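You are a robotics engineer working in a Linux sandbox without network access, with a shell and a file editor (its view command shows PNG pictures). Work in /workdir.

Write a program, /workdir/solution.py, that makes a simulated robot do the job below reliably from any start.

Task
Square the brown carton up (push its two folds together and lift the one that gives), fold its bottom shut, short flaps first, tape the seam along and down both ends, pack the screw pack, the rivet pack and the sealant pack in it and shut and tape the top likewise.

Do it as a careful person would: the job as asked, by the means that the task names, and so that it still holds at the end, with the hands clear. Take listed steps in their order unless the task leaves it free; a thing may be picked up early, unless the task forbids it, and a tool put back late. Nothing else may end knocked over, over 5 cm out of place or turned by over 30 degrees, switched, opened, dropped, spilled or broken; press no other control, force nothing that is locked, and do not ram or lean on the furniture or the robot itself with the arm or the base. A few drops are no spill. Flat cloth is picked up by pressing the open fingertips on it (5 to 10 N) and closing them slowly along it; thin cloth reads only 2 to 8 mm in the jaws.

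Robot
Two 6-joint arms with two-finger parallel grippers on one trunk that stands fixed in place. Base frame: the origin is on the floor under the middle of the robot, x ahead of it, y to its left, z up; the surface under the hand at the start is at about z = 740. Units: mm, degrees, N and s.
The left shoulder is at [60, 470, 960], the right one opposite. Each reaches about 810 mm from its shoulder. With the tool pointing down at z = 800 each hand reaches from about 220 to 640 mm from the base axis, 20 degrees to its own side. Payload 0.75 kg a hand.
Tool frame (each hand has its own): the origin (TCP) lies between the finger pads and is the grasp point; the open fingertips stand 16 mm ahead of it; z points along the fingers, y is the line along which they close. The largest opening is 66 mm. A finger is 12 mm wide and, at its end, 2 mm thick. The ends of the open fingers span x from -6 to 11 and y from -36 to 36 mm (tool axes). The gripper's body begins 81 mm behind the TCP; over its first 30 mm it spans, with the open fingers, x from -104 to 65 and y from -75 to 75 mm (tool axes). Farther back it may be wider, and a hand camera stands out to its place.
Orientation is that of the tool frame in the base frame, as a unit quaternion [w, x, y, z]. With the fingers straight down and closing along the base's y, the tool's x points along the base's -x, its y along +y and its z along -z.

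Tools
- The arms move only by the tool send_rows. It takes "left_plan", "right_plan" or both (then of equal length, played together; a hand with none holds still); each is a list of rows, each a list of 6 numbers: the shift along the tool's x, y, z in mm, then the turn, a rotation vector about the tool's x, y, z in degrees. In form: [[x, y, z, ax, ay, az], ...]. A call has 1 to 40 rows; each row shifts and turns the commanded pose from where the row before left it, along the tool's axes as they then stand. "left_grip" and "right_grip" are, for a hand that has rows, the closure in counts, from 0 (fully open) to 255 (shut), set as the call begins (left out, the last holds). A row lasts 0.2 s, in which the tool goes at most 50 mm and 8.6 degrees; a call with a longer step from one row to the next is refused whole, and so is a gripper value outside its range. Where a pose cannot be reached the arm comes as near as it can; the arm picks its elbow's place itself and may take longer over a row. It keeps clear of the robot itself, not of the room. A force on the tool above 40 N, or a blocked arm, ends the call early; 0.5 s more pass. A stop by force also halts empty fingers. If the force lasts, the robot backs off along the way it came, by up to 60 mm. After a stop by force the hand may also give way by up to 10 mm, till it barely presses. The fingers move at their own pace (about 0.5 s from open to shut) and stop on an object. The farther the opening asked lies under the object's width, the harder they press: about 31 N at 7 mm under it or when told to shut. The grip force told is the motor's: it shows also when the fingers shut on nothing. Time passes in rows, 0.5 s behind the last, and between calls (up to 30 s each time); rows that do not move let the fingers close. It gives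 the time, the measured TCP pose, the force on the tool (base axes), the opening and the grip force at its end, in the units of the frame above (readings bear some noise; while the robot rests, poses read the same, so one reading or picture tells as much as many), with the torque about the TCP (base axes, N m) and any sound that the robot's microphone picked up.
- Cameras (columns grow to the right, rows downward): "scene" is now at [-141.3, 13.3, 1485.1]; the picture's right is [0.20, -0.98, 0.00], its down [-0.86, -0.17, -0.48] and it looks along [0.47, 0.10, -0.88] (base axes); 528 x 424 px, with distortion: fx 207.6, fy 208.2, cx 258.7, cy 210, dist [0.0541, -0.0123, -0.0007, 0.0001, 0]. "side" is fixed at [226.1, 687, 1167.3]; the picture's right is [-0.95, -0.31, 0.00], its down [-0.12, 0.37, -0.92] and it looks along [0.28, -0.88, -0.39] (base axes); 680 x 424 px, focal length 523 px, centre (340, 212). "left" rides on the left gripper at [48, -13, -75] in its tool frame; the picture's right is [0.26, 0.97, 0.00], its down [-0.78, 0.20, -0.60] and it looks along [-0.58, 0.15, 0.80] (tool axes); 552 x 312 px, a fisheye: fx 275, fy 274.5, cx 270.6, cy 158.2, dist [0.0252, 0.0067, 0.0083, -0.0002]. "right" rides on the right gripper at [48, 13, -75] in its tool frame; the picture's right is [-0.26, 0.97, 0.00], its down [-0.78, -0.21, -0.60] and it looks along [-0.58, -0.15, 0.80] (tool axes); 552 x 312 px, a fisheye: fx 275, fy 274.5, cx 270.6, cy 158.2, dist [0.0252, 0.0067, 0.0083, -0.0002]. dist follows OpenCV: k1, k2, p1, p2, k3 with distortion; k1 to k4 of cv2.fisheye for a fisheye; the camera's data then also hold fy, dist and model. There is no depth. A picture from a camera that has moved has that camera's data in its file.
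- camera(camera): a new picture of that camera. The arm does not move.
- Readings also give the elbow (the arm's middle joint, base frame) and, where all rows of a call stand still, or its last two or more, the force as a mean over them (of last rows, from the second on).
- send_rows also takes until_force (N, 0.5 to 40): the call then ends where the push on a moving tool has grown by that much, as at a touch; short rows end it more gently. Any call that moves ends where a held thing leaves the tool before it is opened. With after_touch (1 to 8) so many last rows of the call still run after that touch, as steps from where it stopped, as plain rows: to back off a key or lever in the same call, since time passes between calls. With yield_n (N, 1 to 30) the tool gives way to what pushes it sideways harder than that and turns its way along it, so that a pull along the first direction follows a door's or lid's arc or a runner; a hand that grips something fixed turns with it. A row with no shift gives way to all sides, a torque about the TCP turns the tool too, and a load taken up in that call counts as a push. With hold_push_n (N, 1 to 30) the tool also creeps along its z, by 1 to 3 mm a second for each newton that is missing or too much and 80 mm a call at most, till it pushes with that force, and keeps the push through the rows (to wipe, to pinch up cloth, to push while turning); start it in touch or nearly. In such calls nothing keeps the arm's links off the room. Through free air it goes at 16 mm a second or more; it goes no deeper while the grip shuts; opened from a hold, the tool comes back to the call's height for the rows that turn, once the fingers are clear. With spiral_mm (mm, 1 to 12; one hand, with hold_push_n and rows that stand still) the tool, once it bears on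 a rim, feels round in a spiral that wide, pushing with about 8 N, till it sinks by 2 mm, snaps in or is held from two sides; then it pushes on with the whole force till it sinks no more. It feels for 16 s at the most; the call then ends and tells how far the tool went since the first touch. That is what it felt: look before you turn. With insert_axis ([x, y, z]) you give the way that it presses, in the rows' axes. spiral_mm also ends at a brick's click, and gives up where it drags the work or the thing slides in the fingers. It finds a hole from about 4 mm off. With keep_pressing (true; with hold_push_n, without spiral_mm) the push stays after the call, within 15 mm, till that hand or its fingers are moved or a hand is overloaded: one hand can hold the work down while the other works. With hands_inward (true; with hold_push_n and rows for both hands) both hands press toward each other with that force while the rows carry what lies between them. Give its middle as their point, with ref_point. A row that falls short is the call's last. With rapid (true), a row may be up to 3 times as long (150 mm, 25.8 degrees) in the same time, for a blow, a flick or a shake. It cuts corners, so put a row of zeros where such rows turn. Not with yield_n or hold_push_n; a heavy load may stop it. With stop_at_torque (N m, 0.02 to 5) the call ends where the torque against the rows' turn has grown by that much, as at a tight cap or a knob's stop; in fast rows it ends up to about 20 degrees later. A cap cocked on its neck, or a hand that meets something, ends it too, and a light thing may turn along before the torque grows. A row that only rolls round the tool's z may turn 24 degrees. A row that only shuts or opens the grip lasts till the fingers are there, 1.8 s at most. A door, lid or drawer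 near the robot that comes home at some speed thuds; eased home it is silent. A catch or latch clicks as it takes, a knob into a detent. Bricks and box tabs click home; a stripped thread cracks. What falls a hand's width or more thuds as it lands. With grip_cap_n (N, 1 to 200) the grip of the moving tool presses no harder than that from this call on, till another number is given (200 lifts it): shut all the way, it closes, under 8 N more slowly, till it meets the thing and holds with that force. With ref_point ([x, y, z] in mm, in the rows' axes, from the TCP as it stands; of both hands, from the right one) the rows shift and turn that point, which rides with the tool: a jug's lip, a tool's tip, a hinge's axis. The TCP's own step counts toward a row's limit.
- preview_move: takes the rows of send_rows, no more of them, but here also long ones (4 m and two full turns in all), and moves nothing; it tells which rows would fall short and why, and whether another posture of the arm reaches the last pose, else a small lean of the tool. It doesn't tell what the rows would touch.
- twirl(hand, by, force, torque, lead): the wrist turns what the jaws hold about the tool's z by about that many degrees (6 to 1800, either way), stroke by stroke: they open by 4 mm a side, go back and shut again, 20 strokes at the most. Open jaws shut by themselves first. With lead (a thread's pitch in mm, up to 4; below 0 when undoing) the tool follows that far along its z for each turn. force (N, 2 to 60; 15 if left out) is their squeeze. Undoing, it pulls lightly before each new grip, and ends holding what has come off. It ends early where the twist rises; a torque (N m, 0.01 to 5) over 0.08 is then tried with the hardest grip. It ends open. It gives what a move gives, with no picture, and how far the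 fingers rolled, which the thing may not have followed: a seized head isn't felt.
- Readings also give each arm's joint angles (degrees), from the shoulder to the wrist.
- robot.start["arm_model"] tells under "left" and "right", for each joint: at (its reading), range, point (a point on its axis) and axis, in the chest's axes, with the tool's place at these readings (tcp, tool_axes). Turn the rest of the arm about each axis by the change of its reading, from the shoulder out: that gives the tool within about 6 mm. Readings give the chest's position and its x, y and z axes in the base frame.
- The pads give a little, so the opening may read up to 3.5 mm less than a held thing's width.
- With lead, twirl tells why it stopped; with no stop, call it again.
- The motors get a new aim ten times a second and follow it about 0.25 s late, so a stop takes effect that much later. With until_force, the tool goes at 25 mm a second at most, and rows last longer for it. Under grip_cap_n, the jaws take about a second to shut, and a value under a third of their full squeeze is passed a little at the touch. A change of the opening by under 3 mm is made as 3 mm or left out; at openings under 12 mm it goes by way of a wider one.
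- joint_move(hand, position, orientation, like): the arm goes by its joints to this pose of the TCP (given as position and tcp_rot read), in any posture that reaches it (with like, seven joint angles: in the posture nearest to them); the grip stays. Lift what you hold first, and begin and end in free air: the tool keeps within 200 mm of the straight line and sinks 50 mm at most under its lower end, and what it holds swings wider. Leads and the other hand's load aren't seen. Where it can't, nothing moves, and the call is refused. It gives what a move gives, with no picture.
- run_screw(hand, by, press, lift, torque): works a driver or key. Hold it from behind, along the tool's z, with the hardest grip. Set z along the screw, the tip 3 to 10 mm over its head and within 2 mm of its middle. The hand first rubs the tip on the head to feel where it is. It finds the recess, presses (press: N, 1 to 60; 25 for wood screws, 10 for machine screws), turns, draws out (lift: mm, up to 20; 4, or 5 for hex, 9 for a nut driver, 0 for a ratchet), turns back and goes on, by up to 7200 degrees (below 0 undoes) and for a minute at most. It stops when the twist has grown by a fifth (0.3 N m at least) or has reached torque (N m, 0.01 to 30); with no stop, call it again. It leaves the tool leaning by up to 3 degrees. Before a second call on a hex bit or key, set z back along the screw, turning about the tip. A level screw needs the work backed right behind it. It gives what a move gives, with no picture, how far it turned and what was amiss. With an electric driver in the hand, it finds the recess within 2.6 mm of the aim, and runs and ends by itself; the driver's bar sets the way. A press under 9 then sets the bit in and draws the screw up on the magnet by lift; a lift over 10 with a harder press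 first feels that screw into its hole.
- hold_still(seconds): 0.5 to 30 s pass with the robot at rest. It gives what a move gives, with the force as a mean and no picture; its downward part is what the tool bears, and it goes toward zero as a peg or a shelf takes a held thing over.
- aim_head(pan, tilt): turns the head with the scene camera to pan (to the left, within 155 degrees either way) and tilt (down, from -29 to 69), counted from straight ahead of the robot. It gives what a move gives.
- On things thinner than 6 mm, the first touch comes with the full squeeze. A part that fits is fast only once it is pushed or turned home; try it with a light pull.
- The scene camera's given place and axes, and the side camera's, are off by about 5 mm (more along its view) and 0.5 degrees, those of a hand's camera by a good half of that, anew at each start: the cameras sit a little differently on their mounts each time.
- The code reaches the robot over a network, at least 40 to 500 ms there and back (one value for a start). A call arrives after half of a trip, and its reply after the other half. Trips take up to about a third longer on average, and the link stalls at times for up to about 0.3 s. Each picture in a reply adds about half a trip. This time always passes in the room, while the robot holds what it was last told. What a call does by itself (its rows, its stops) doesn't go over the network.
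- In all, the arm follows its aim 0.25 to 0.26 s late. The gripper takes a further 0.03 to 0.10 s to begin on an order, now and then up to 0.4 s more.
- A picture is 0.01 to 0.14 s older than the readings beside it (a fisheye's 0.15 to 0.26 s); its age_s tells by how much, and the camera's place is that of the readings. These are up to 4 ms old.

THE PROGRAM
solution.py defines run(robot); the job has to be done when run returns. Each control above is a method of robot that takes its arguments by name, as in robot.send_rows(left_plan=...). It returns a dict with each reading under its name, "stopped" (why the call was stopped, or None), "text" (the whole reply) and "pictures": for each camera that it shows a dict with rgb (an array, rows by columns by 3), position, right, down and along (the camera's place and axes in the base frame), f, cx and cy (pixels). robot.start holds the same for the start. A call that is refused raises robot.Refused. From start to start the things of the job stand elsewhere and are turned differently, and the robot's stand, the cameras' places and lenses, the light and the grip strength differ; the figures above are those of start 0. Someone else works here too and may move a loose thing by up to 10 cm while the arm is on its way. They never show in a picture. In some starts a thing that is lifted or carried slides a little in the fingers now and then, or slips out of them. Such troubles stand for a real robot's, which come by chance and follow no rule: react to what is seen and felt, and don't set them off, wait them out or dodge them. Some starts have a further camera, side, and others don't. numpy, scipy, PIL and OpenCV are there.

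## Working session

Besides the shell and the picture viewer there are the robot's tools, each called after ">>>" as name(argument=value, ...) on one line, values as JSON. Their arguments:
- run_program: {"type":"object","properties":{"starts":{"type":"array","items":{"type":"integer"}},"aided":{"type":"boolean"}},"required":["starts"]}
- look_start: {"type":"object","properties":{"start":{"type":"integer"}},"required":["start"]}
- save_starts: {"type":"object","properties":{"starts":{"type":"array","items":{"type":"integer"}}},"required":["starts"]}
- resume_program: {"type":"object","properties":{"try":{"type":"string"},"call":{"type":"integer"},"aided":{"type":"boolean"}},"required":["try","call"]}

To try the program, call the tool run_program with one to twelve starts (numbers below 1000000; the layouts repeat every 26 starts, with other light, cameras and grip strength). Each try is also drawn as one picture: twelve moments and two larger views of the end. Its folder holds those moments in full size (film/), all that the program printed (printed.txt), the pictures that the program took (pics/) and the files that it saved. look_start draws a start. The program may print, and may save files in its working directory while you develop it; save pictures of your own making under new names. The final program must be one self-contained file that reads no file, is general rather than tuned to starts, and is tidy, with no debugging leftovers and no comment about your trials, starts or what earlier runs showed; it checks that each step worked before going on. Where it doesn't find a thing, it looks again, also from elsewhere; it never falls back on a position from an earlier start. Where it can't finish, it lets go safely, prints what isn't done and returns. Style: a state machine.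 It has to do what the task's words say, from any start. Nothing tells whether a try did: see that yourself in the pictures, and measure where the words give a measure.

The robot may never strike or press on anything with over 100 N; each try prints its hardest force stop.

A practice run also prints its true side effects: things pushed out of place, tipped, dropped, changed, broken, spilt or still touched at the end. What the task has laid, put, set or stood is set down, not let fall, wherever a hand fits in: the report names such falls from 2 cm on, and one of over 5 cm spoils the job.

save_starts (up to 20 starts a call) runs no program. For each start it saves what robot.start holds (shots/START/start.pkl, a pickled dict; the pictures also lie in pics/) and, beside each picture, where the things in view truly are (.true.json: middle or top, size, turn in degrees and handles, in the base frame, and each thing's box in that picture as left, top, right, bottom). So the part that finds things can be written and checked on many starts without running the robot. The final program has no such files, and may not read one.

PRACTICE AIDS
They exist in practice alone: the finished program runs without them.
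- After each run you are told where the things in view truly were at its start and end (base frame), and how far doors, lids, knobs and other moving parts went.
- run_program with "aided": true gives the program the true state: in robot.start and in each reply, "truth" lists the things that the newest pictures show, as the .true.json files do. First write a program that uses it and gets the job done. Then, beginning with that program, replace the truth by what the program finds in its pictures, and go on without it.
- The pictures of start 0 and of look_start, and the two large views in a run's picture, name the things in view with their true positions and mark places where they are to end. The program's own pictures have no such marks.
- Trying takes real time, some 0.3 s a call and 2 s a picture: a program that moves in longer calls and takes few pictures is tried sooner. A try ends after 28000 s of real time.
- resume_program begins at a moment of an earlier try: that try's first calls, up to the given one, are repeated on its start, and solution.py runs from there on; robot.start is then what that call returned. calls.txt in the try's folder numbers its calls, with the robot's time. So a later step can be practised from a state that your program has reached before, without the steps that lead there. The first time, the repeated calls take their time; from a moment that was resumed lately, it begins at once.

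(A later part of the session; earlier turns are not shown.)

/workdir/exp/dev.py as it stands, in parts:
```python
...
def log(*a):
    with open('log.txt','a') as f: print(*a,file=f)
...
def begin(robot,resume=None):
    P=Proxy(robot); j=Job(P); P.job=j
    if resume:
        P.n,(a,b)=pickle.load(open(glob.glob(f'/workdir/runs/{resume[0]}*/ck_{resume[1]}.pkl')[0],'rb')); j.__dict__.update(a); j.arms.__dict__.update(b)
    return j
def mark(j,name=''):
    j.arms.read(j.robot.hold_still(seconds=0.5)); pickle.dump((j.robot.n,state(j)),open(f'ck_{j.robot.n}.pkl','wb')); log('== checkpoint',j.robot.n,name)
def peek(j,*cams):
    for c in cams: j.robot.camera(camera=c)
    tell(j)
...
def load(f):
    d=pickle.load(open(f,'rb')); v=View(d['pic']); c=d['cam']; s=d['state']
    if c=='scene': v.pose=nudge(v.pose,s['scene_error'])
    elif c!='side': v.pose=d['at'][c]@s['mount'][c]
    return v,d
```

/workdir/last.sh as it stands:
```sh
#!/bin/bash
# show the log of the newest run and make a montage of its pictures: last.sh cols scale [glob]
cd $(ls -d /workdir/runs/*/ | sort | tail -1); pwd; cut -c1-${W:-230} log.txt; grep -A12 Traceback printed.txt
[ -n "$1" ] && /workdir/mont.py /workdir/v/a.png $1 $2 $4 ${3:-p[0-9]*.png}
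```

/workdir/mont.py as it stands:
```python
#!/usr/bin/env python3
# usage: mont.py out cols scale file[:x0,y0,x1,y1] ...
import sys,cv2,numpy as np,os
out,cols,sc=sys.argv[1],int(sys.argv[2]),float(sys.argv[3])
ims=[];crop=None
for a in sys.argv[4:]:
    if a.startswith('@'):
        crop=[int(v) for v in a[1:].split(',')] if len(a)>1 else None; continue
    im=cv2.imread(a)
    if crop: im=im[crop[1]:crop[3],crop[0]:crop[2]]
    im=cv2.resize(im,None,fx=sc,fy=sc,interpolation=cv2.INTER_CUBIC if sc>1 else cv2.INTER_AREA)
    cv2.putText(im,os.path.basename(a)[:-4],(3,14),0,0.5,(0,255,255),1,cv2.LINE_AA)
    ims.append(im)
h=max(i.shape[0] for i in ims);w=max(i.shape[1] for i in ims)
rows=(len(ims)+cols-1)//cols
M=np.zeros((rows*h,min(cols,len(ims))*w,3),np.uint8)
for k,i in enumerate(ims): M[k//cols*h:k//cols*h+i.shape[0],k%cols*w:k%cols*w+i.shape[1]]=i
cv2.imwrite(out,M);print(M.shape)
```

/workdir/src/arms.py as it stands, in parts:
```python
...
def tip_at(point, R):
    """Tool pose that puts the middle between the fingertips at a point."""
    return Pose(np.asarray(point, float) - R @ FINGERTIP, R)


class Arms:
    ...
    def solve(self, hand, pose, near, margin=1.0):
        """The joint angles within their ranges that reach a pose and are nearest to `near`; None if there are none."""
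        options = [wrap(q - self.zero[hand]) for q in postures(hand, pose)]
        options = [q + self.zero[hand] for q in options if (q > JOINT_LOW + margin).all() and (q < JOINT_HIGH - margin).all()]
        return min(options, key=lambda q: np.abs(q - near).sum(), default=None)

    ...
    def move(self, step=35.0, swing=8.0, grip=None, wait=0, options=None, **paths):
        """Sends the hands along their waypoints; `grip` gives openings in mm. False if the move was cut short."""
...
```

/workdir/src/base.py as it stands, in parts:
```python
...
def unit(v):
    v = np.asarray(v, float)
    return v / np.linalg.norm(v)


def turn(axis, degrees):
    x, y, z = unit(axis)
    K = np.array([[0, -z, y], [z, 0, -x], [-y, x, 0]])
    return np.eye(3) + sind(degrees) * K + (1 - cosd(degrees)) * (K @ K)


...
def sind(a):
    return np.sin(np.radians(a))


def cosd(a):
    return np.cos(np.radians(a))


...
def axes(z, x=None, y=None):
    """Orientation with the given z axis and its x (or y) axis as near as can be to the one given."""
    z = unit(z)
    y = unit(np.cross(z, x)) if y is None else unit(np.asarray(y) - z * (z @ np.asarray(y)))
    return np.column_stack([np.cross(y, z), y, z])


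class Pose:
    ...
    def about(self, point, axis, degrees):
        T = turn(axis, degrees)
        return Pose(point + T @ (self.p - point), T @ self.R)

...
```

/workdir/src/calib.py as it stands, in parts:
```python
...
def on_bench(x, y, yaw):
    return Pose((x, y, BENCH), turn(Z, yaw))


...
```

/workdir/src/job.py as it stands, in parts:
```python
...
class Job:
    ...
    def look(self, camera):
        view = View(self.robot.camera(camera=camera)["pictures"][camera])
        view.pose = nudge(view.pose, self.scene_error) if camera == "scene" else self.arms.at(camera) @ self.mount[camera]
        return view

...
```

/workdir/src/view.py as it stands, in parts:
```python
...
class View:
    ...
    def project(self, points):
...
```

>>> resume_program(try="014_start75", call=59, aided=true)

```text
start 75: the program ran to its end; ended at 178 s after 21 calls; force stops 1, the hardest at 40 N; side effects: none; picture: runs/015_start75/film.png
truly, at the start (base frame, mm): brown carton middle [426.0, -145.0, 742.0], turned -90.0 degrees; screw pack middle [327.0, 110.0, 760.0], turned -103.0 degrees; brown carton inside top [382.0, -145.0, 828.0], turned -90.0 degrees; rivet pack middle [467.0, 156.0, 758.0], turned -95.0 degrees; sealant pack middle [556.0, 111.0, 757.0], turned -10.0 degrees; brown carton left wall middle [426.0, -110.0, 749.0], turned to 2.0 degrees (shut 90.0, open 0.0); brown carton left bottom flap middle [336.0, -110.0, 749.0], turned to 0.0 degrees (shut 90.0, open 0.0); brown carton front bottom flap middle [333.0, -145.0, 742.0], turned to 0.0 degrees (shut 90.0, open 0.0); brown carton back wall middle [427.0, -315.0, 752.0], turned to 178.0 degrees (shut 90.0, open 0.0); brown carton back bottom flap middle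 [334.0, -315.0, 752.0], turned to 0.0 degrees (shut 90.0, open 0.0); brown carton left top flap middle [516.0, -109.0, 749.0], turned to 0.0 degrees (shut 90.0, open 0.0); brown carton front top flap middle [520.0, -144.0, 742.0], turned to 0.0 degrees (shut 90.0, open 0.0); brown carton right bottom flap middle [338.0, -350.0, 745.0], turned to -0.0 degrees (shut 90.0, open 0.0); brown carton right wall middle [428.0, -350.0, 745.0], turned to 2.0 degrees (shut 90.0, open 0.0); brown carton back top flap middle [521.0, -314.0, 752.0], turned to 0.0 degrees (shut 90.0, open 0.0); brown carton right top flap middle [517.0, -349.0, 745.0], turned to -0.0 degrees (shut 90.0, open 0.0)
truly, at the end (base frame, mm): brown carton middle [427.0, -214.0, 742.0], turned -89.0 degrees; screw pack middle [327.0, 110.0, 760.0], turned -103.0 degrees; brown carton inside top [383.0, -215.0, 828.0], turned -89.0 degrees; rivet pack middle [467.0, 156.0, 758.0], turned -95.0 degrees; sealant pack middle [556.0, 111.0, 757.0], turned -10.0 degrees; brown carton right wall middle [429.0, -379.0, 816.0], turned to 59.2 degrees (shut 90.0, open 0.0); brown carton right bottom flap middle [339.0, -380.0, 816.0], turned to -0.0 degrees (shut 90.0, open 0.0); brown carton back wall middle [428.0, -301.0, 892.0], turned to 120.8 degrees (shut 90.0, open 0.0); brown carton right top flap middle [519.0, -378.0, 816.0], turned to 0.0 degrees (shut 90.0, open 0.0); red tape gun middle [446.0, -568.0, 769.0], turned 16.0 degrees; brown carton back bottom flap middle [334.0, -302.0, 892.0], turned to 0.0 degrees (shut 90.0, open 0.0); brown carton back top flap middle [522.0, -300.0, 892.0], turned to 0.0 degrees (shut 90.0, open 0.0); brown carton left wall middle [426.0, -136.0, 818.0], turned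 to 59.2 degrees (shut 90.0, open 0.0); brown carton left top flap middle [516.0, -135.0, 818.0], turned to -0.0 degrees (shut 90.0, open 0.0); brown carton left bottom flap middle [336.0, -137.0, 818.0], turned to 0.0 degrees (shut 90.0, open 0.0); brown carton front bottom flap middle [333.0, -215.0, 742.0], turned to 0.4 degrees (shut 90.0, open 0.0)
truly, parts that move: brown carton left wall turns from 90 (shut) to 0 (open) degrees: 2 at the start, 2 to 135 on the way, 59.2 at the end; brown carton left bottom flap turns from 90 (shut) to 0 (open) degrees: 0 at the start, 0 to 0 on the way, 0 at the end; brown carton front bottom flap turns from 90 (shut) to 0 (open) degrees: 0 at the start, 0 to 0.4 on the way, 0.4 at the end; brown carton back wall turns from 90 (shut) to 0 (open) degrees: 178 at the start, 45 to 178 on the way, 120.8 at the end; brown carton back bottom flap turns from 90 (shut) to 0 (open) degrees: 0 at the start, 0 to 0 on the way, 0 at the end; brown carton left top flap turns from 90 (shut) to 0 (open) degrees: 0 at the start, 0 to 0 on the way, -0 at the end; brown carton front top flap turns from 90 (shut) to 0 (open) degrees: 0 at the start, 0 to 1.2 on the way, 1.1 at the end; brown carton right bottom flap turns from 90 (shut) to 0 (open) degrees: -0 at the start, -0 to -0 on the way, -0 at the end
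```

```bash
cd /workdir && ./last.sh 5 0.42
```

```text
/workdir/runs/015_start75
   truth@62: Kbf=0 Ktf=0 Kw=59 [carton 429 -150 742 y-92 t0] fbf=0 ftf=0 lbf=0 ltf=0 lw=121 [gun 446 -568 769 y16 t0] rbf=-0 rtf=-0 rw=121
   truth@64: Kbf=0 Ktf=0 Kw=131 [carton 428 -150 742 y-91 t0] fbf=0 ftf=1 lbf=0 ltf=0 lw=49 [gun 446 -568 769 y16 t0] rbf=-0 rtf=-0 rw=49
   truth@66: Kbf=0 Ktf=0 Kw=131 [carton 428 -150 742 y-91 t0] fbf=0 ftf=1 lbf=0 ltf=0 lw=49 [gun 446 -568 769 y16 t0] rbf=-0 rtf=-0 rw=49
   truth@68: Kbf=0 Ktf=0 Kw=64 [carton 427 -141 742 y-90 t0] fbf=0 ftf=1 lbf=0 ltf=0 lw=116 [gun 446 -568 769 y16 t0] rbf=-0 rtf=-0 rw=116
   truth@70: Kbf=0 Ktf=0 Kw=49 [carton 425 -180 742 y-90 t0] fbf=0 ftf=1 lbf=0 ltf=0 lw=131 rbf=-0 rtf=-0 rw=131
   truth@72: Kbf=0 Ktf=0 Kw=45 [carton 426 -187 742 y-90 t0] fbf=0 ftf=1 lbf=0 ltf=0 lw=135 rbf=-0 rtf=-0 rw=135
#73 t166 R[424 -190 875] e[1 3 43] a1 F[-4 -3 0] w45.2 stopped in row 4 (right hand): passed its limit at 40 N (the readings are from after the stop)
   truth@74: Kbf=0 Ktf=0 Kw=45 [carton 427 -186 742 y-89 t0] fbf=0 ftf=1 lbf=0 ltf=0 lw=135 rbf=-0 rtf=-0 rw=135
== checkpoint 75 
   truth@77: Kbf=0 Ktf=0 Kw=121 [carton 427 -214 742 y-89 t0] fbf=0 ftf=1 lbf=0 lw=59 [gun 446 -568 769 y16 t0] rbf=-0 rtf=0 rw=59
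   truth@79: Kbf=0 Ktf=0 Kw=121 [carton 427 -214 742 y-89 t0] fbf=0 lbf=0 ltf=-0 lw=59 [gun 446 -568 769 y16 t0] rbf=-0 rtf=0 rw=59
== checkpoint 80 
(356, 1430, 3)
```

View /workdir/v/a.png

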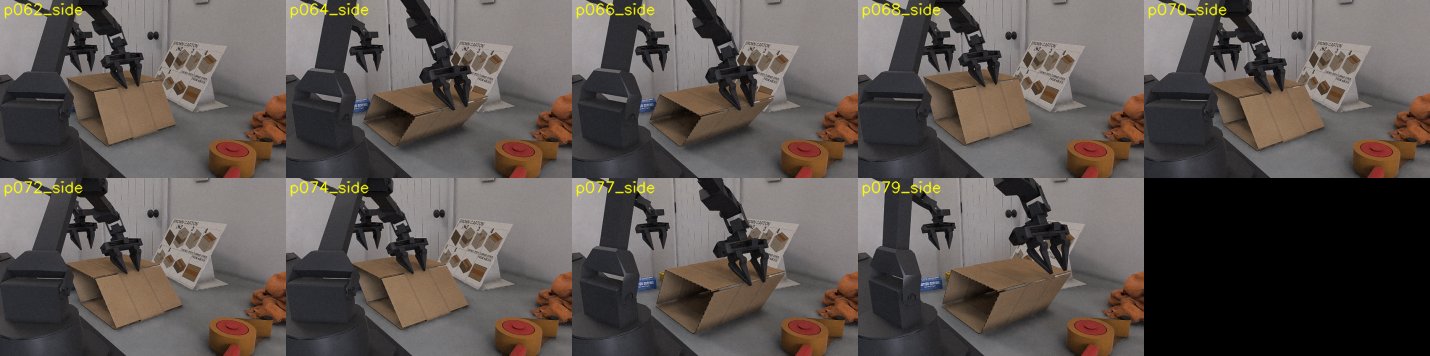

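```bash
cd /workdir
cat > solution.py <<'E'
import sys; sys.path.insert(0,'/workdir/exp')
from dev import *
def run(robot):
    j=begin(robot,('014',70)); a=j.arms
    C=on_bench(430,-155,-92)+(j.flat.p-vec(426,-145,740))
    def hold(G,s,gap,tau=38,roll=0):
        u=unit(Z-Y)
        return G@Pose(R=turn(X,-roll))@tip_at((s*(124+gap),0,0),axes(-s*cosd(tau)*X-sind(tau)*u,x=-u))
    both=lambda f:dict(left=f(-1),right=f(1))
    G=lambda th:C@Pose((85*cosd(th),0,4+85*sind(th)))
    a.move(right=a.aim('right')+vec(0,-60,30))
    q={h:a.solve(h,hold(G(56),s,50)+60*Z,PARK) for h,s in zip(HANDS,(-1,1))}; log(q)
    a.move(**q)
    a.move(**both(lambda s:[hold(G(56),s,45),hold(G(56),s,20)])); peek(j,'side')
    a.move(step=6,**both(lambda s:[hold(G(70),s,5),hold(G(90),s,-8)])); peek(j,'side')
    up=G(90)+85*Z
    a.move(step=15,**both(lambda s:[hold(up,s,-8)])); peek(j,'side')
    a.move(step=15,swing=6,**both(lambda s:[hold(up,s,-8,roll=r) for r in (15,30,45)])); peek(j,'side')
    a.move(step=15,swing=6,**both(lambda s:[hold(up,s,-8,roll=r) for r in (60,75,90)])); peek(j,'side'); log(a.angles)
    dn=C@Pose((0,0,134))
    a.move(step=6,**both(lambda s:[hold(dn,s,-8,roll=90)])); peek(j,'side')
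    a.move(step=8,**both(lambda s:[hold(dn,s,45,roll=90)])); peek(j,'side')
    a.move(**both(lambda s:[hold(dn+200*Z,s,60,roll=45)])); peek(j,'side')
    mark(j)
    log(j.robot.seen['brown carton'])
E

```

```text
(no output)
```

>>> resume_program(try="014_start75", call=70, aided=true)

```text
start 75: the program ran to its end; ended at 144 s after 19 calls; force stops 0; side effects: none; picture: runs/016_start75/film.png
truly, at the start (base frame, mm): brown carton middle [426.0, -145.0, 742.0], turned -90.0 degrees; screw pack middle [327.0, 110.0, 760.0], turned -103.0 degrees; brown carton inside top [382.0, -145.0, 828.0], turned -90.0 degrees; rivet pack middle [467.0, 156.0, 758.0], turned -95.0 degrees; sealant pack middle [556.0, 111.0, 757.0], turned -10.0 degrees; brown carton left wall middle [426.0, -110.0, 749.0], turned to 2.0 degrees (shut 90.0, open 0.0); brown carton left bottom flap middle [336.0, -110.0, 749.0], turned to 0.0 degrees (shut 90.0, open 0.0); brown carton front bottom flap middle [333.0, -145.0, 742.0], turned to 0.0 degrees (shut 90.0, open 0.0); brown carton back wall middle [427.0, -315.0, 752.0], turned to 178.0 degrees (shut 90.0, open 0.0); brown carton back bottom flap middle [334.0, -315.0, 752.0], turned to 0.0 degrees (shut 90.0, open 0.0); brown carton left top flap middle [516.0, -109.0, 749.0], turned to 0.0 degrees (shut 90.0, open 0.0); brown carton front top flap middle [520.0, -144.0, 742.0], turned to 0.0 degrees (shut 90.0, open 0.0); brown carton right bottom flap middle [338.0, -350.0, 745.0], turned to -0.0 degrees (shut 90.0, open 0.0); brown carton right wall middle [428.0, -350.0, 745.0], turned to 2.0 degrees (shut 90.0, open 0.0); brown carton back top flap middle [521.0, -314.0, 752.0], turned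 to 0.0 degrees (shut 90.0, open 0.0); brown carton right top flap middle [517.0, -349.0, 745.0], turned to -0.0 degrees (shut 90.0, open 0.0)
truly, at the end (base frame, mm): brown carton middle [366.0, -3.0, 766.0], turned -77.0 degrees; screw pack middle [326.0, 111.0, 760.0], turned -102.0 degrees; brown carton inside top [326.0, -30.0, 851.0], turned -77.0 degrees; rivet pack middle [469.0, 170.0, 758.0], turned -93.0 degrees; sealant pack middle [557.0, 132.0, 757.0], turned -6.0 degrees; brown carton left top flap middle [446.0, 50.0, 811.0], turned to -0.8 degrees (shut 90.0, open 0.0); brown carton left wall middle [358.0, 30.0, 810.0], turned to 22.6 degrees (shut 90.0, open 0.0); brown carton front top flap middle [458.0, 17.0, 767.0], turned to 0.9 degrees (shut 90.0, open 0.0); brown carton left bottom flap middle [271.0, 10.0, 810.0], turned to -0.0 degrees (shut 90.0, open 0.0); brown carton back wall middle [403.0, -167.0, 802.0], turned to 157.4 degrees (shut 90.0, open 0.0); brown carton back bottom flap middle [311.0, -188.0, 802.0], turned to -0.2 degrees (shut 90.0, open 0.0); brown carton back top flap middle [494.0, -146.0, 802.0], turned to 0.1 degrees (shut 90.0, open 0.0); brown carton right wall middle [410.0, -200.0, 758.0], turned to 22.6 degrees (shut 90.0, open 0.0); brown carton right bottom flap middle [323.0, -220.0, 758.0], turned to 0.9 degrees (shut 90.0, open 0.0); brown carton front bottom flap middle [274.0, -24.0, 767.0], turned to 0.9 degrees (shut 90.0, open 0.0); brown carton right top flap middle [498.0, -180.0, 758.0], turned to 0.7 degrees (shut 90.0, open 0.0)
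truly, parts that move: brown carton left wall turns from 90 (shut) to 0 (open) degrees: 2 at the start, 2 to 120.1 on the way, 22.6 at the end; brown carton left bottom flap turns from 90 (shut) to 0 (open) degrees: 0 at the start, 0 to 0 on the way, -0 at the end; brown carton front bottom flap turns from 90 (shut) to 0 (open) degrees: 0 at the start, 0 to 0.9 on the way, 0.9 at the end; brown carton back wall turns from 90 (shut) to 0 (open) degrees: 178 at the start, 59.9 to 178 on the way, 157.4 at the end; brown carton back bottom flap turns from 90 (shut) to 0 (open) degrees: 0 at the start, -0.3 to 0.1 on the way, -0.2 at the end; brown carton left top flap turns from 90 (shut) to 0 (open) degrees: 0 at the start, -1.2 to 0.2 on the way, -0.8 at the end; brown carton front top flap turns from 90 (shut) to 0 (open) degrees: 0 at the start, 0 to 3.6 on the way, 0.9 at the end; brown carton right bottom flap turns from 90 (shut) to 0 (open) degrees: -0 at the start, -0 to 2 on the way, 0.9 at the end
```

```bash
cd /workdir && W=500 ./last.sh 4 0.52
```

```text
/workdir/runs/016_start75
#71 t118 R[423 -439 983] e[-1 3 -4] a1 F[6 2 0] w44.8
{'left': array([ 49.3,  33.4, 100.3, -36.6, -21.1, -23.2]), 'right': array([-15.5,  13.9, 138.9, -89.1, -60.2, -21.2])}
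#72 t123 L[427 -19 891] e[3 -1 8] a1 F[0 -1 2] w44.8 R[411 -385 888] e[1 2 4] a1 F[0 1 1] w44.8
#73 t124 L[432 -39 827] e[9 9 4] a1 F[-4 10 4] w44.8 R[418 -366 828] e[6 -9 5] a2 F[1 -6 3] w45.2
   truth@74: Kbf=0 Ktf=0 Kw=146 [carton 432 -92 742 y-89 t0] fbf=0 ftf=1 lbf=0 ltf=0 lw=34 rbf=-0 rtf=-0 rw=34
#75 t128 L[447 -10 836] e[23 19 -2] a3 F[1 9 4] w44.1 R[438 -324 840] e[24 -43 3] a9 F[-1 -21 2] w46.4
   truth@76: Kbf=0 Ktf=0 Kw=140 [carton 449 -65 742 y-86 t0] fbf=0 ftf=1 lbf=0 ltf=0 lw=40 rbf=-0 rtf=-0 rw=40
#77 t130 L[429 -17 910] e[6 11 -12] a2 F[-1 3 -3] w44.8 R[416 -290 917] e[2 -8 -5] a2 F[1 -4 -5] w45.2
   truth@78: Kbf=0 Ktf=0 Kw=116 [carton 447 -98 752 y-87 t5] fbf=0 ftf=1 lbf=0 ltf=0 lw=64 rbf=-0 rtf=-0 rw=64
#79 t133 L[439 -18 927] e[7 11 1] a1 F[-6 10 1] w44.8 R[426 -291 928] e[3 -9 2] a1 F[-5 -5 1] w46.0
   truth@80: Kbf=0 Ktf=0 Kw=132 [carton 389 -48 796 y-86 t26] fbf=0 ftf=4 lbf=0 ltf=-1 lw=48 rbf=2 rtf=0 rw=48
#81 t136 L[443 -28 929] e[3 1 6] a1 F[-8 6 2] w44.8 R[428 -283 923] e[-3 -1 0] a0 F[-6 -1 -1] w44.8
   truth@82: Kbf=-0 Ktf=0 Kw=134 [carton 365 -34 799 y-78 t26] fbf=0 ftf=2 lbf=0 ltf=-1 lw=46 rbf=2 rtf=0 rw=46
{'left': array([  34.5,   58.6,   40.7, -111.2,  -82.9,  133.4]), 'right': array([   3.2,   31.4,   94.3, -123.5,  -93. ,   99.9])}
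#83 t138 L[445 -28 892] e[5 1 9] a1 F[-3 3 4] w44.8 R[431 -283 886] e[0 -1 3] a0 F[-2 -1 1] w44.8
   truth@84: Kbf=-0 Ktf=0 Kw=150 [carton 372 -6 799 y-77 t27] fbf=0 ftf=3 lbf=0 ltf=-1 lw=30 rbf=2 rtf=0 rw=30
#85 t141 L[441 21 871] e[0 -3 -11] a1 F[10 -7 -4] w44.8 R[430 -331 884] e[1 5 2] a1 F[1 1 2] w44.8
   truth@86: Kbf=-0 Ktf=0 Kw=157 [carton 366 -3 766 y-77 t12] fbf=1 ftf=1 lbf=-0 ltf=-1 lw=23 rbf=1 rtf=1 rw=23
#87 t143 L[439 42 1079] e[5 3 -7] a1 F[7 -5 2] w44.8 R[419 -349 1076] e[-1 1 -10] a2 F[0 1 -2] w44.8
   truth@88: Kbf=-0 Ktf=0 Kw=157 [carton 366 -3 766 y-77 t12] fbf=1 ftf=1 lbf=-0 ltf=-1 lw=23 rbf=1 rtf=1 rw=23
== checkpoint 89 
{'name': 'brown carton', 'centre': [366.0, -3.0, 766.0], 'size': [240.0, 101.0, 4.0], 'yaw': -77.0, 'tilt': 12, 'foot_top_z': [740.0, 792.0]}
(440, 1416, 3)
```

View /workdir/v/a.png

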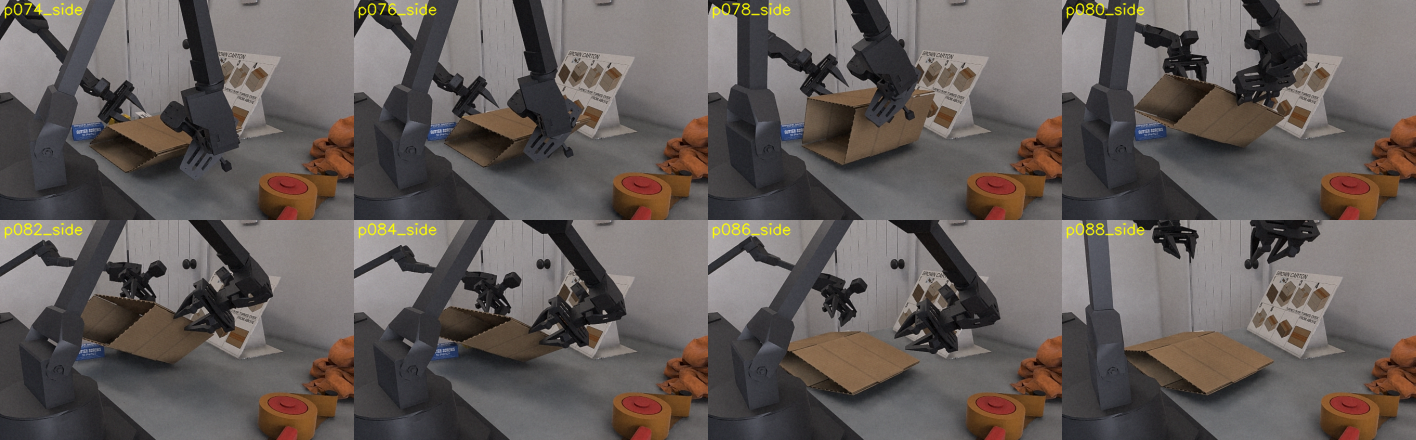

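```bash
cd /workdir && cat > exp/geo.py <<'E'
# offline geometry: hand and carton models, clearances, drawing
import sys; sys.path.insert(0,'/workdir/exp')
from dev import *
import itertools
def hexa(a,b):
    "two rectangles (z,x0,x1,y0,y1)"
    return np.array([(x,y,r[0]) for r in (a,b) for x in r[1:3] for y in r[3:5]],float)
def boxp(P,h): return P@(np.array([(x,y,z) for z in(-1,1) for x in(-1,1) for y in(-1,1)])*vec(*h))
EDGES=[(i,k) for i in range(8) for k in range(i) if bin(i^k).count('1')==1]
def hand_parts(hand,w):
    P={}; g=w/2
    for s,n in((1,'+'),(-1,'-')):
        r=[(16,-2,10,s*g,s*(g+2)),(-21,-14,17,s*(g+3.7),s*(g+15.5)),(-72,-24,26,s*(g+8),s*(g+34))]
        P['tip'+n]=hexa(r[0],r[1]); P['fing'+n]=hexa(r[1],r[2])
    P['rail']=hexa((-74,-36,36,-52,52),(-98,-36,36,-52,52))
    P['motor']=hexa((-98,-36,20,-22,22),(-135,-36,20,-22,22))
    P['d405']=boxp(Pose((-87.4,0,-115),turn(Y,25)),(21,21,13))
    P['arm405']=hexa((-112,-70,-36,-15,15),(-140,-80,-36,-15,15))
    P['eye']=boxp(MOUNT[hand]@Pose((0,0,-10)),(12,12,10))
    P['wrist']=hexa((-135,-25,25,-28,28),(-215,-25,25,-28,28))
    return P
def cloud(c,n=5):
    t=np.linspace(0,1,n); W=np.array([[(a if i&4 else 1-a)*(b if i&2 else 1-b)*(d if i&1 else 1-d) for i in range(8)] for a in t for b in t for d in t]); return W@c
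def carton_parts(B,th=90,**fl):
    "B: centre of tube; x along long wall, y to the top flaps, z front->back wall. fl: lb rb fb Kb lt rt ft Kt flap angles"
    e=vec(cosd(th),0,sind(th)); n=vec(sind(th),0,-cosd(th)); P={}
    for k,c,al,out,L,piv in(('f',-85*e,X,-Z,120,50.4),('K',85*e,X,Z,120,50.4),('l',-120*X,e,-n,85,46.8),('r',120*X,e,n,85,46.8)):
        W=Pose(c+1.8*out,np.column_stack([np.cross(Y,out),Y,out])); P[k+'w']=(B@W,vec(L,piv,1.8))
        for s,m in((-1,'b'),(1,'t')):
            P[k+m]=(B@W@Pose((0,s*piv,0),turn(X,-s*fl.get(k+m,0)))@Pose((0,s*43,0)),vec(L-3,43,1.8))
    return P
def sdf(pts,box):
    d=np.abs(box[0].inv()@pts)-box[1]; return np.linalg.norm(np.maximum(d,0),axis=1)+np.minimum(d.max(1),0)
def clear(hand,T,w,parts,lim=12,skip=()):
    o=[]
    for n,c in hand_parts(hand,w).items():
        if n.rstrip('+-') in skip: continue
        p=T@cloud(c,7); d,k=min([(sdf(p,b).min(),k) for k,b in parts.items()]+[(p[:,2].min()-740,'bench'),(sdf(p,(Pose((-300,0,800)),vec(500,900,33))).min(),'table')])
        if d<lim: o.append(f'{n}/{k}:{d:.0f}')
    return ' '.join(o)
def wire(img,v,c,col,k=1):
    for i,m in EDGES:
        P=c[i]+np.linspace(0,1,8)[:,None]*(c[m]-c[i]); ok=((P-v.pose.p)@v.pose.R[:,2])>5
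        if ok.sum()>1: cv2.polylines(img,[((v.project(P[ok])+.5)*k*16-8).astype(np.int32)],False,col,1,cv2.LINE_AA,4)
def big(v,k,gamma=1): return cv2.resize((255*(v.rgb[:,:,::-1]/255.)**gamma).astype(np.uint8),None,fx=k,fy=k,interpolation=cv2.INTER_CUBIC)
E
cat > /tmp/a.py <<'E'
import sys; sys.path.insert(0,'/workdir/exp')
from geo import *
T=[]
for f in ('016_start75/p074','016_start75/p084','014_start75/p050','012_start75/p039'):
    v,d=load(f'/workdir/runs/{f}_side.pkl'); im=big(v,2,.55); raw=im.copy()
    for n,c in hand_parts('right',d['w']['right']).items(): wire(im,v,d['at']['right']@c,(0,255,0),2)
    u,w=(v.project(d['at']['right']@vec(-10,0,-90))*2).astype(int); w=max(w,200)
    T.append(np.vstack([i[w-200:w+200,u-180:u+180] for i in(raw,im)]))
cv2.imwrite('/workdir/v/a.png',np.hstack(T))
E
python3 /tmp/a.py
```

```text
(no output)
```

View /workdir/v/a.png

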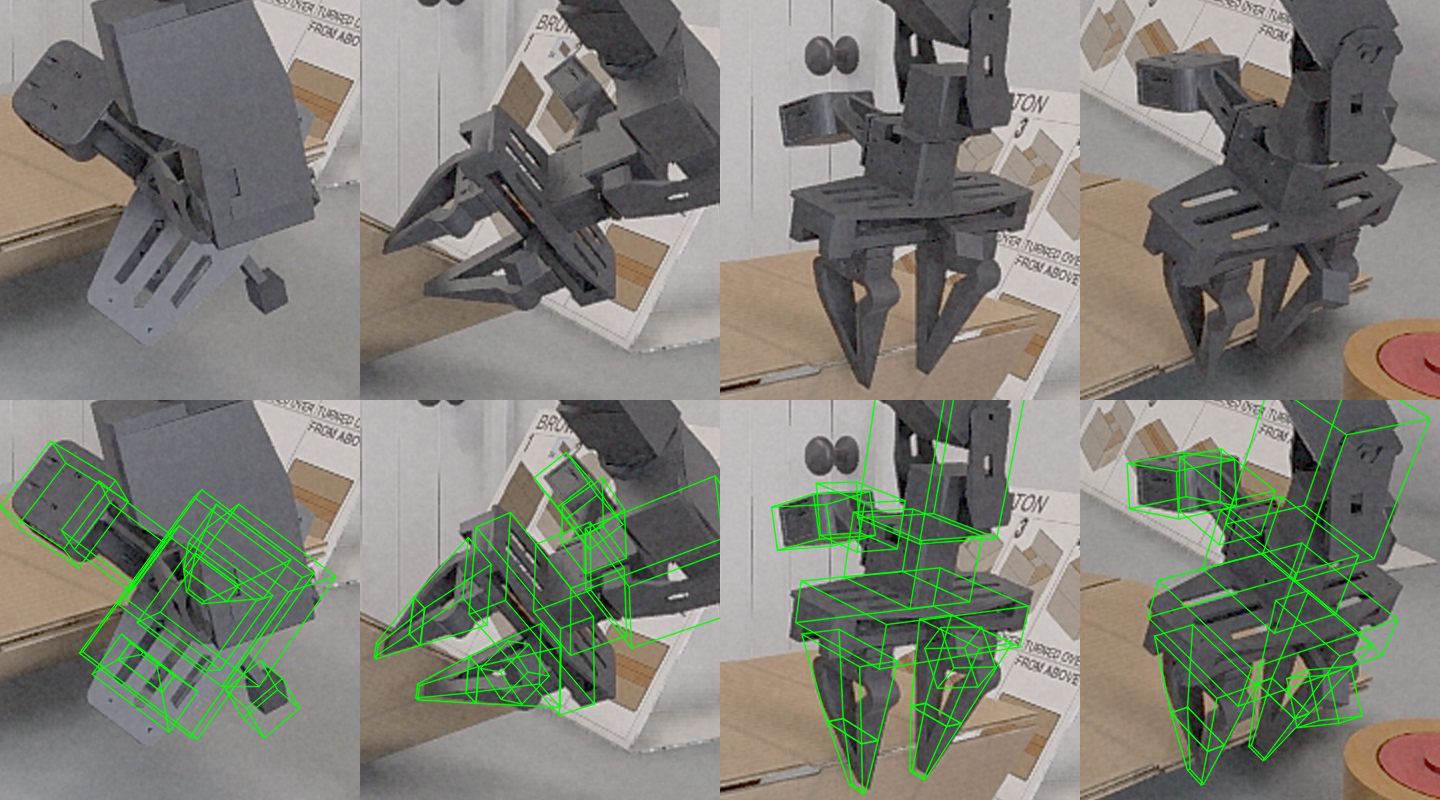

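```bash
cd /workdir && sed -i "s/hexa((-74,-36,36,-52,52),(-98,-36,36,-52,52))/hexa((-77,-30,30,-62,62),(-98,-32,32,-62,62))/" exp/geo.py
ls runs/004_start0 v; python3 - <<'E'
import json,glob
for f in glob.glob('/workdir/shots/75/pics/*true.json')+glob.glob('/workdir/shots/75/*true.json'):
    d=json.load(open(f)); d=d['things'] if isinstance(d,dict) else d
    for t in d:
        if 'gun' in t['name']: print(f,t)
E
```

```text
runs/004_start0:
calls.txt
film
film.png
hist.pkl
log.txt
p018_right.pkl
p018_right.png
p020_right.pkl
p020_right.png
p024_right.pkl
p024_right.png
p028_right.pkl
p028_right.png
p031_right.pkl
p031_right.png
p034_left.pkl
p034_left.png
pics
printed.txt
solution.py

v:
a.png
b.png
```

```bash
cd /workdir && ./mont.py v/a.png 2 1.25 runs/004_start0/p0{18,20,24,28}_right.png; python3 - <<'E'
import pickle
d=pickle.load(open('/workdir/runs/012_start75/p039_side.pkl','rb')) if 0 else None
import sys; sys.path.insert(0,'/workdir/exp')
from dev import *
v,d=load('/workdir/runs/012_start75/p039_side.pkl'); print(d['truth']['red tape gun']); print(d['state']['flat'].p)
E
```

```text
(780, 1380, 3)
{'name': 'red tape gun', 'centre': [446.0, -568.0, 769.0], 'size': [307.0, 125.0, 58.0], 'yaw': 16.0, 'tilt': 0, 'foot_top_z': [740.0, 798.0], 'handles': [[361.0, -611.0, 769.0]]}
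[ 423.1 -145.2  740. ]
```

View /workdir/v/a.png

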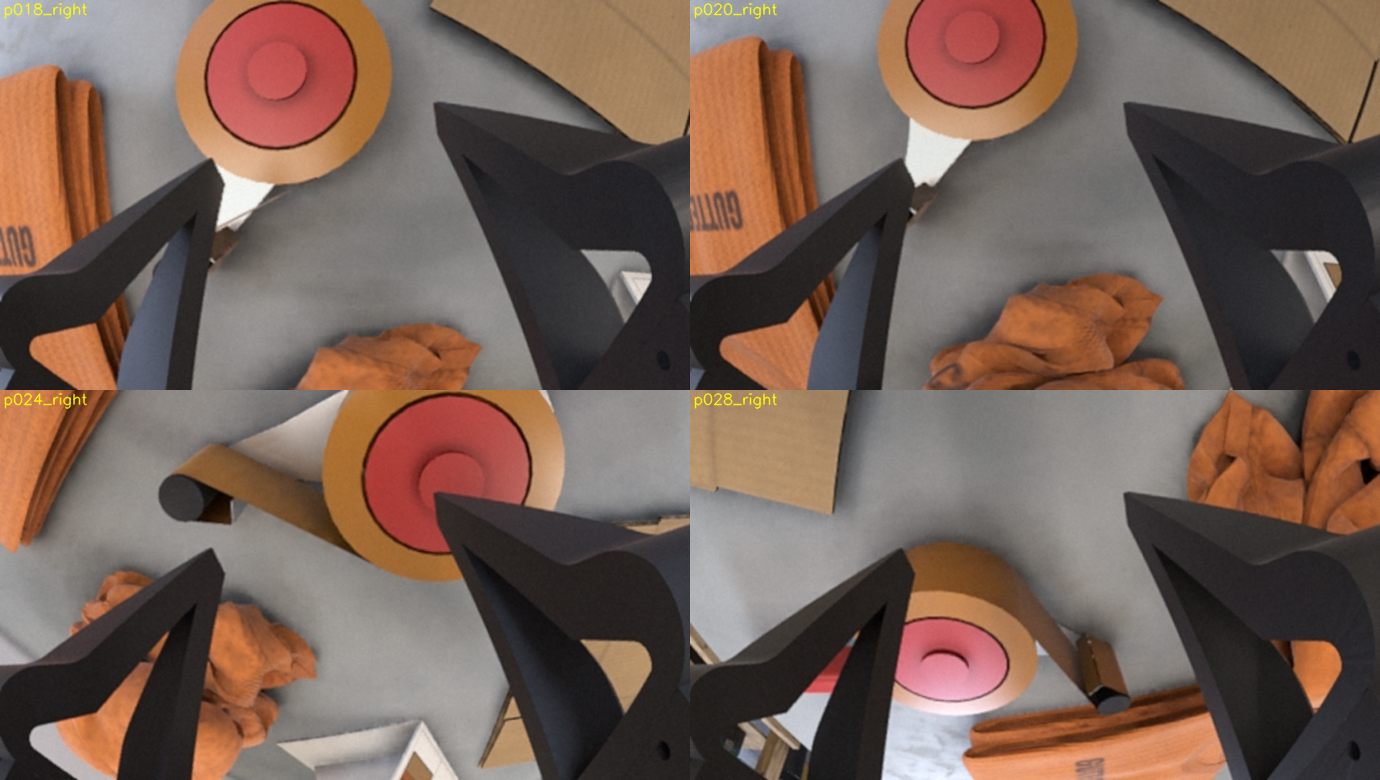

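```bash
cd /workdir && cat >> exp/dev.py <<'E'
def aim_cam(j,hand,eye,at,nod=8,near=None):
    best=None
    for roll in range(0,360,10):
        T=Pose(eye,axes(vec(*at)-eye,x=turn(Z,roll)@X))@MOUNT[hand].inv(); T=T.about(vec(*eye),T.R[:,1],-nod)
        q=j.arms.solve(hand,T,PARK,margin=8)
        if q is None or q[4]<15: continue
        c=np.abs(q-PARK).sum()-T.p[2]
        if best is None or c<best[0]: best=(c,q)
    return best[1]
E
cat > solution.py <<'E'
import sys; sys.path.insert(0,'/workdir/exp')
from dev import *
def run(robot):
    j=begin(robot,('010',33)); a=j.arms
    G=on_bench(443,-568,16)
    for eye,at in (((135,-40,200),(135,-40,58)),((135,70,150),(135,-40,30)),((200,-100,170),(140,-45,30)),((20,0,330),(20,0,58)),((-90,-17,230),(-90,-17,40)),((-70,110,160),(-70,-17,30))):
        a.move(right=aim_cam(j,'right',G@vec(*eye),G@vec(*at))); j.look('right')
E

```

```text
(no output)
```

>>> resume_program(try="010_start75", call=33)

```text
start 75: the program ran to its end; ended at 86 s after 12 calls; force stops 0; side effects: none; picture: runs/017_start75/film.png
truly, at the start (base frame, mm): brown carton middle [426.0, -145.0, 742.0], turned -90.0 degrees; screw pack middle [327.0, 110.0, 760.0], turned -103.0 degrees; brown carton inside top [382.0, -145.0, 828.0], turned -90.0 degrees; rivet pack middle [467.0, 156.0, 758.0], turned -95.0 degrees; sealant pack middle [556.0, 111.0, 757.0], turned -10.0 degrees; brown carton left wall middle [426.0, -110.0, 749.0], turned to 2.0 degrees (shut 90.0, open 0.0); brown carton left bottom flap middle [336.0, -110.0, 749.0], turned to 0.0 degrees (shut 90.0, open 0.0); brown carton front bottom flap middle [333.0, -145.0, 742.0], turned to 0.0 degrees (shut 90.0, open 0.0); brown carton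 back wall middle [427.0, -315.0, 752.0], turned to 178.0 degrees (shut 90.0, open 0.0); brown carton back bottom flap middle [334.0, -315.0, 752.0], turned to 0.0 degrees (shut 90.0, open 0.0); brown carton left top flap middle [516.0, -109.0, 749.0], turned to 0.0 degrees (shut 90.0, open 0.0); brown carton front top flap middle [520.0, -144.0, 742.0], turned to 0.0 degrees (shut 90.0, open 0.0); brown carton right bottom flap middle [338.0, -350.0, 745.0], turned to -0.0 degrees (shut 90.0, open 0.0); brown carton right wall middle [428.0, -350.0, 745.0], turned to 2.0 degrees (shut 90.0, open 0.0); brown carton back top flap middle [521.0, -314.0, 752.0], turned to 0.0 degrees (shut 90.0, open 0.0); brown carton right top flap middle [517.0, -349.0, 745.0], turned to -0.0 degrees (shut 90.0, open 0.0)
truly, at the end (base frame, mm): brown carton middle [426.0, -145.0, 742.0], turned -90.0 degrees; screw pack middle [327.0, 110.0, 760.0], turned -103.0 degrees; brown carton inside top [382.0, -145.0, 828.0], turned -90.0 degrees; rivet pack middle [467.0, 156.0, 758.0], turned -95.0 degrees; sealant pack middle [556.0, 111.0, 757.0], turned -10.0 degrees; red tape gun middle [446.0, -568.0, 769.0], turned 16.0 degrees; brown carton right bottom flap middle [338.0, -350.0, 745.0], turned to -0.0 degrees (shut 90.0, open 0.0); brown carton right wall middle [428.0, -350.0, 745.0], turned to 2.0 degrees (shut 90.0, open 0.0); brown carton back bottom flap middle [334.0, -315.0, 752.0], turned to 0.0 degrees (shut 90.0, open 0.0); brown carton back wall middle [427.0, -315.0, 752.0], turned to 178.0 degrees (shut 90.0, open 0.0); brown carton right top flap middle [517.0, -349.0, 745.0], turned to -0.0 degrees (shut 90.0, open 0.0); brown carton back top flap middle [521.0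, -314.0, 752.0], turned to 0.0 degrees (shut 90.0, open 0.0); brown carton front bottom flap middle [333.0, -145.0, 742.0], turned to 0.0 degrees (shut 90.0, open 0.0); orange crew t-shirt middle [783.0, -553.0, 784.0], its own corners (two of the hem, then the upper outer ends) [[877.0, -545.0, 743.0], [773.0, -572.0, 742.0], [864.0, -424.0, 752.0], [852.0, -612.0, 741.0]], the middle of its top edge [673.0, -521.0, 744.0], 12% lying open; brown carton front top flap middle [520.0, -144.0, 742.0], turned to 0.0 degrees (shut 90.0, open 0.0); folded crew t-shirt middle [649.0, -864.0, 769.0], turned -89.0 degrees
truly, parts that move: brown carton left wall turns from 90 (shut) to 0 (open) degrees: 2 at the start, 2 to 2 on the way, 2 at the end; brown carton left bottom flap turns from 90 (shut) to 0 (open) degrees: 0 at the start, 0 to 0 on the way, 0 at the end; brown carton front bottom flap turns from 90 (shut) to 0 (open) degrees: 0 at the start, 0 to 0 on the way, 0 at the end; brown carton back wall turns from 90 (shut) to 0 (open) degrees: 178 at the start, 178 to 178 on the way, 178 at the end; brown carton back bottom flap turns from 90 (shut) to 0 (open) degrees: 0 at the start, 0 to 0 on the way, 0 at the end; brown carton left top flap turns from 90 (shut) to 0 (open) degrees: 0 at the start, 0 to 0 on the way, 0 at the end; brown carton front top flap turns from 90 (shut) to 0 (open) degrees: 0 at the start, 0 to 0 on the way, 0 at the end; brown carton right bottom flap turns from 90 (shut) to 0 (open) degrees: -0 at the start, -0 to -0 on the way, -0 at the end
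```

```bash
cd /workdir && ./last.sh 2 1.3
```

```text
/workdir/runs/017_start75
#34 t70 R[584 -572 847] e[-3 4 -4] a1 F[-9 4 1] w66.1
#36 t73 R[576 -518 813] e[-2 5 -14] a2 F[7 0 -3] w66.1
#38 t77 R[615 -589 831] e[-1 5 -4] a1 F[-11 3 0] w66.1
#40 t82 R[473 -566 970] e[2 -1 -10] a2 F[9 -4 -0] w66.1
#42 t83 R[371 -607 874] e[1 4 -7] a2 F[6 -1 -1] w66.1
#44 t86 R[372 -535 834] e[2 3 -1] a2 F[2 0 -0] w66.1
(1218, 1436, 3)
```

View /workdir/v/a.png

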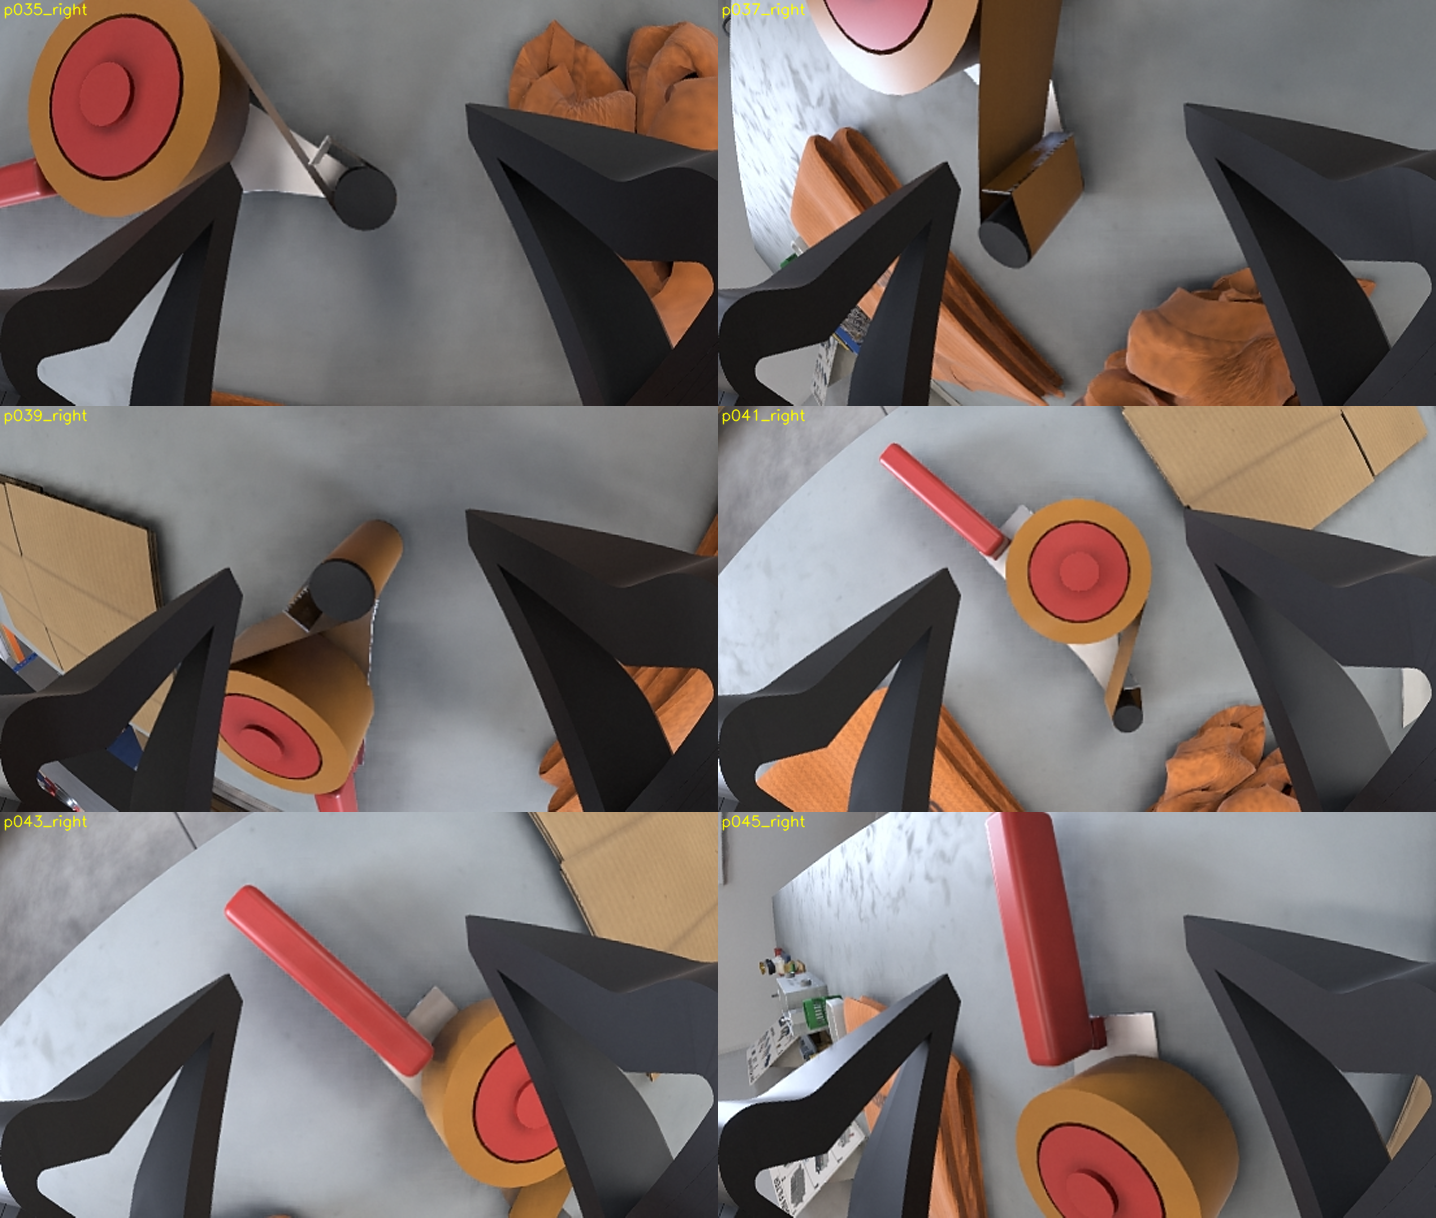

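```bash
cd /workdir && cat >> exp/geo.py <<'E'
def rect(v,P,x0,x1,y0,y1,k=4,grid=10):
    x,y=np.meshgrid(np.arange(x0,x1,1/k),np.arange(y1,y0,-1/k)); px=v.project(P@np.stack([x,y,0*x],-1)).astype(np.float32)
    im=cv2.remap(np.ascontiguousarray(v.rgb[:,:,::-1]),px[...,0],px[...,1],cv2.INTER_CUBIC)
    for gx in range(int(np.ceil(x0/grid))*grid,x1,grid):
        for gy in range(int(np.ceil(y0/grid))*grid,y1,grid): cv2.circle(im,(int((gx-x0)*k),int((y1-gy)*k)),1,(0,255,0) if gx%50 or gy%50 else (255,0,255),-1)
        if gx%(2*grid)==0: cv2.putText(im,str(gx),(int((gx-x0)*k)-10,12),0,.4,(0,255,255))
    for gy in range(int(np.ceil(y0/grid/2))*2*grid,y1,2*grid): cv2.putText(im,str(gy),(0,int((y1-gy)*k)+4),0,.4,(0,255,255))
    return im
E
cat > /tmp/a.py <<'E'
import sys; sys.path.insert(0,'/workdir/exp')
from geo import *
G=on_bench(443,-568,16); L=lambda n:load(f'/workdir/runs/017_start75/p0{n}_right.pkl')[0]
r1=np.hstack([rect(L(n),G+54*Z,90,170,-80,0,5.5) for n in (35,37,39)])
r2=rect(L(41),G+53*Z,-165,165,-70,70)
r3=np.hstack([rect(L(n),G+47*Z,-175,-10,-45,20) for n in (43,45)])
cv2.imwrite('/workdir/v/a.png',np.vstack([r1,r2,r3]))
E
python3 /tmp/a.py
```

```text
(no output)
```

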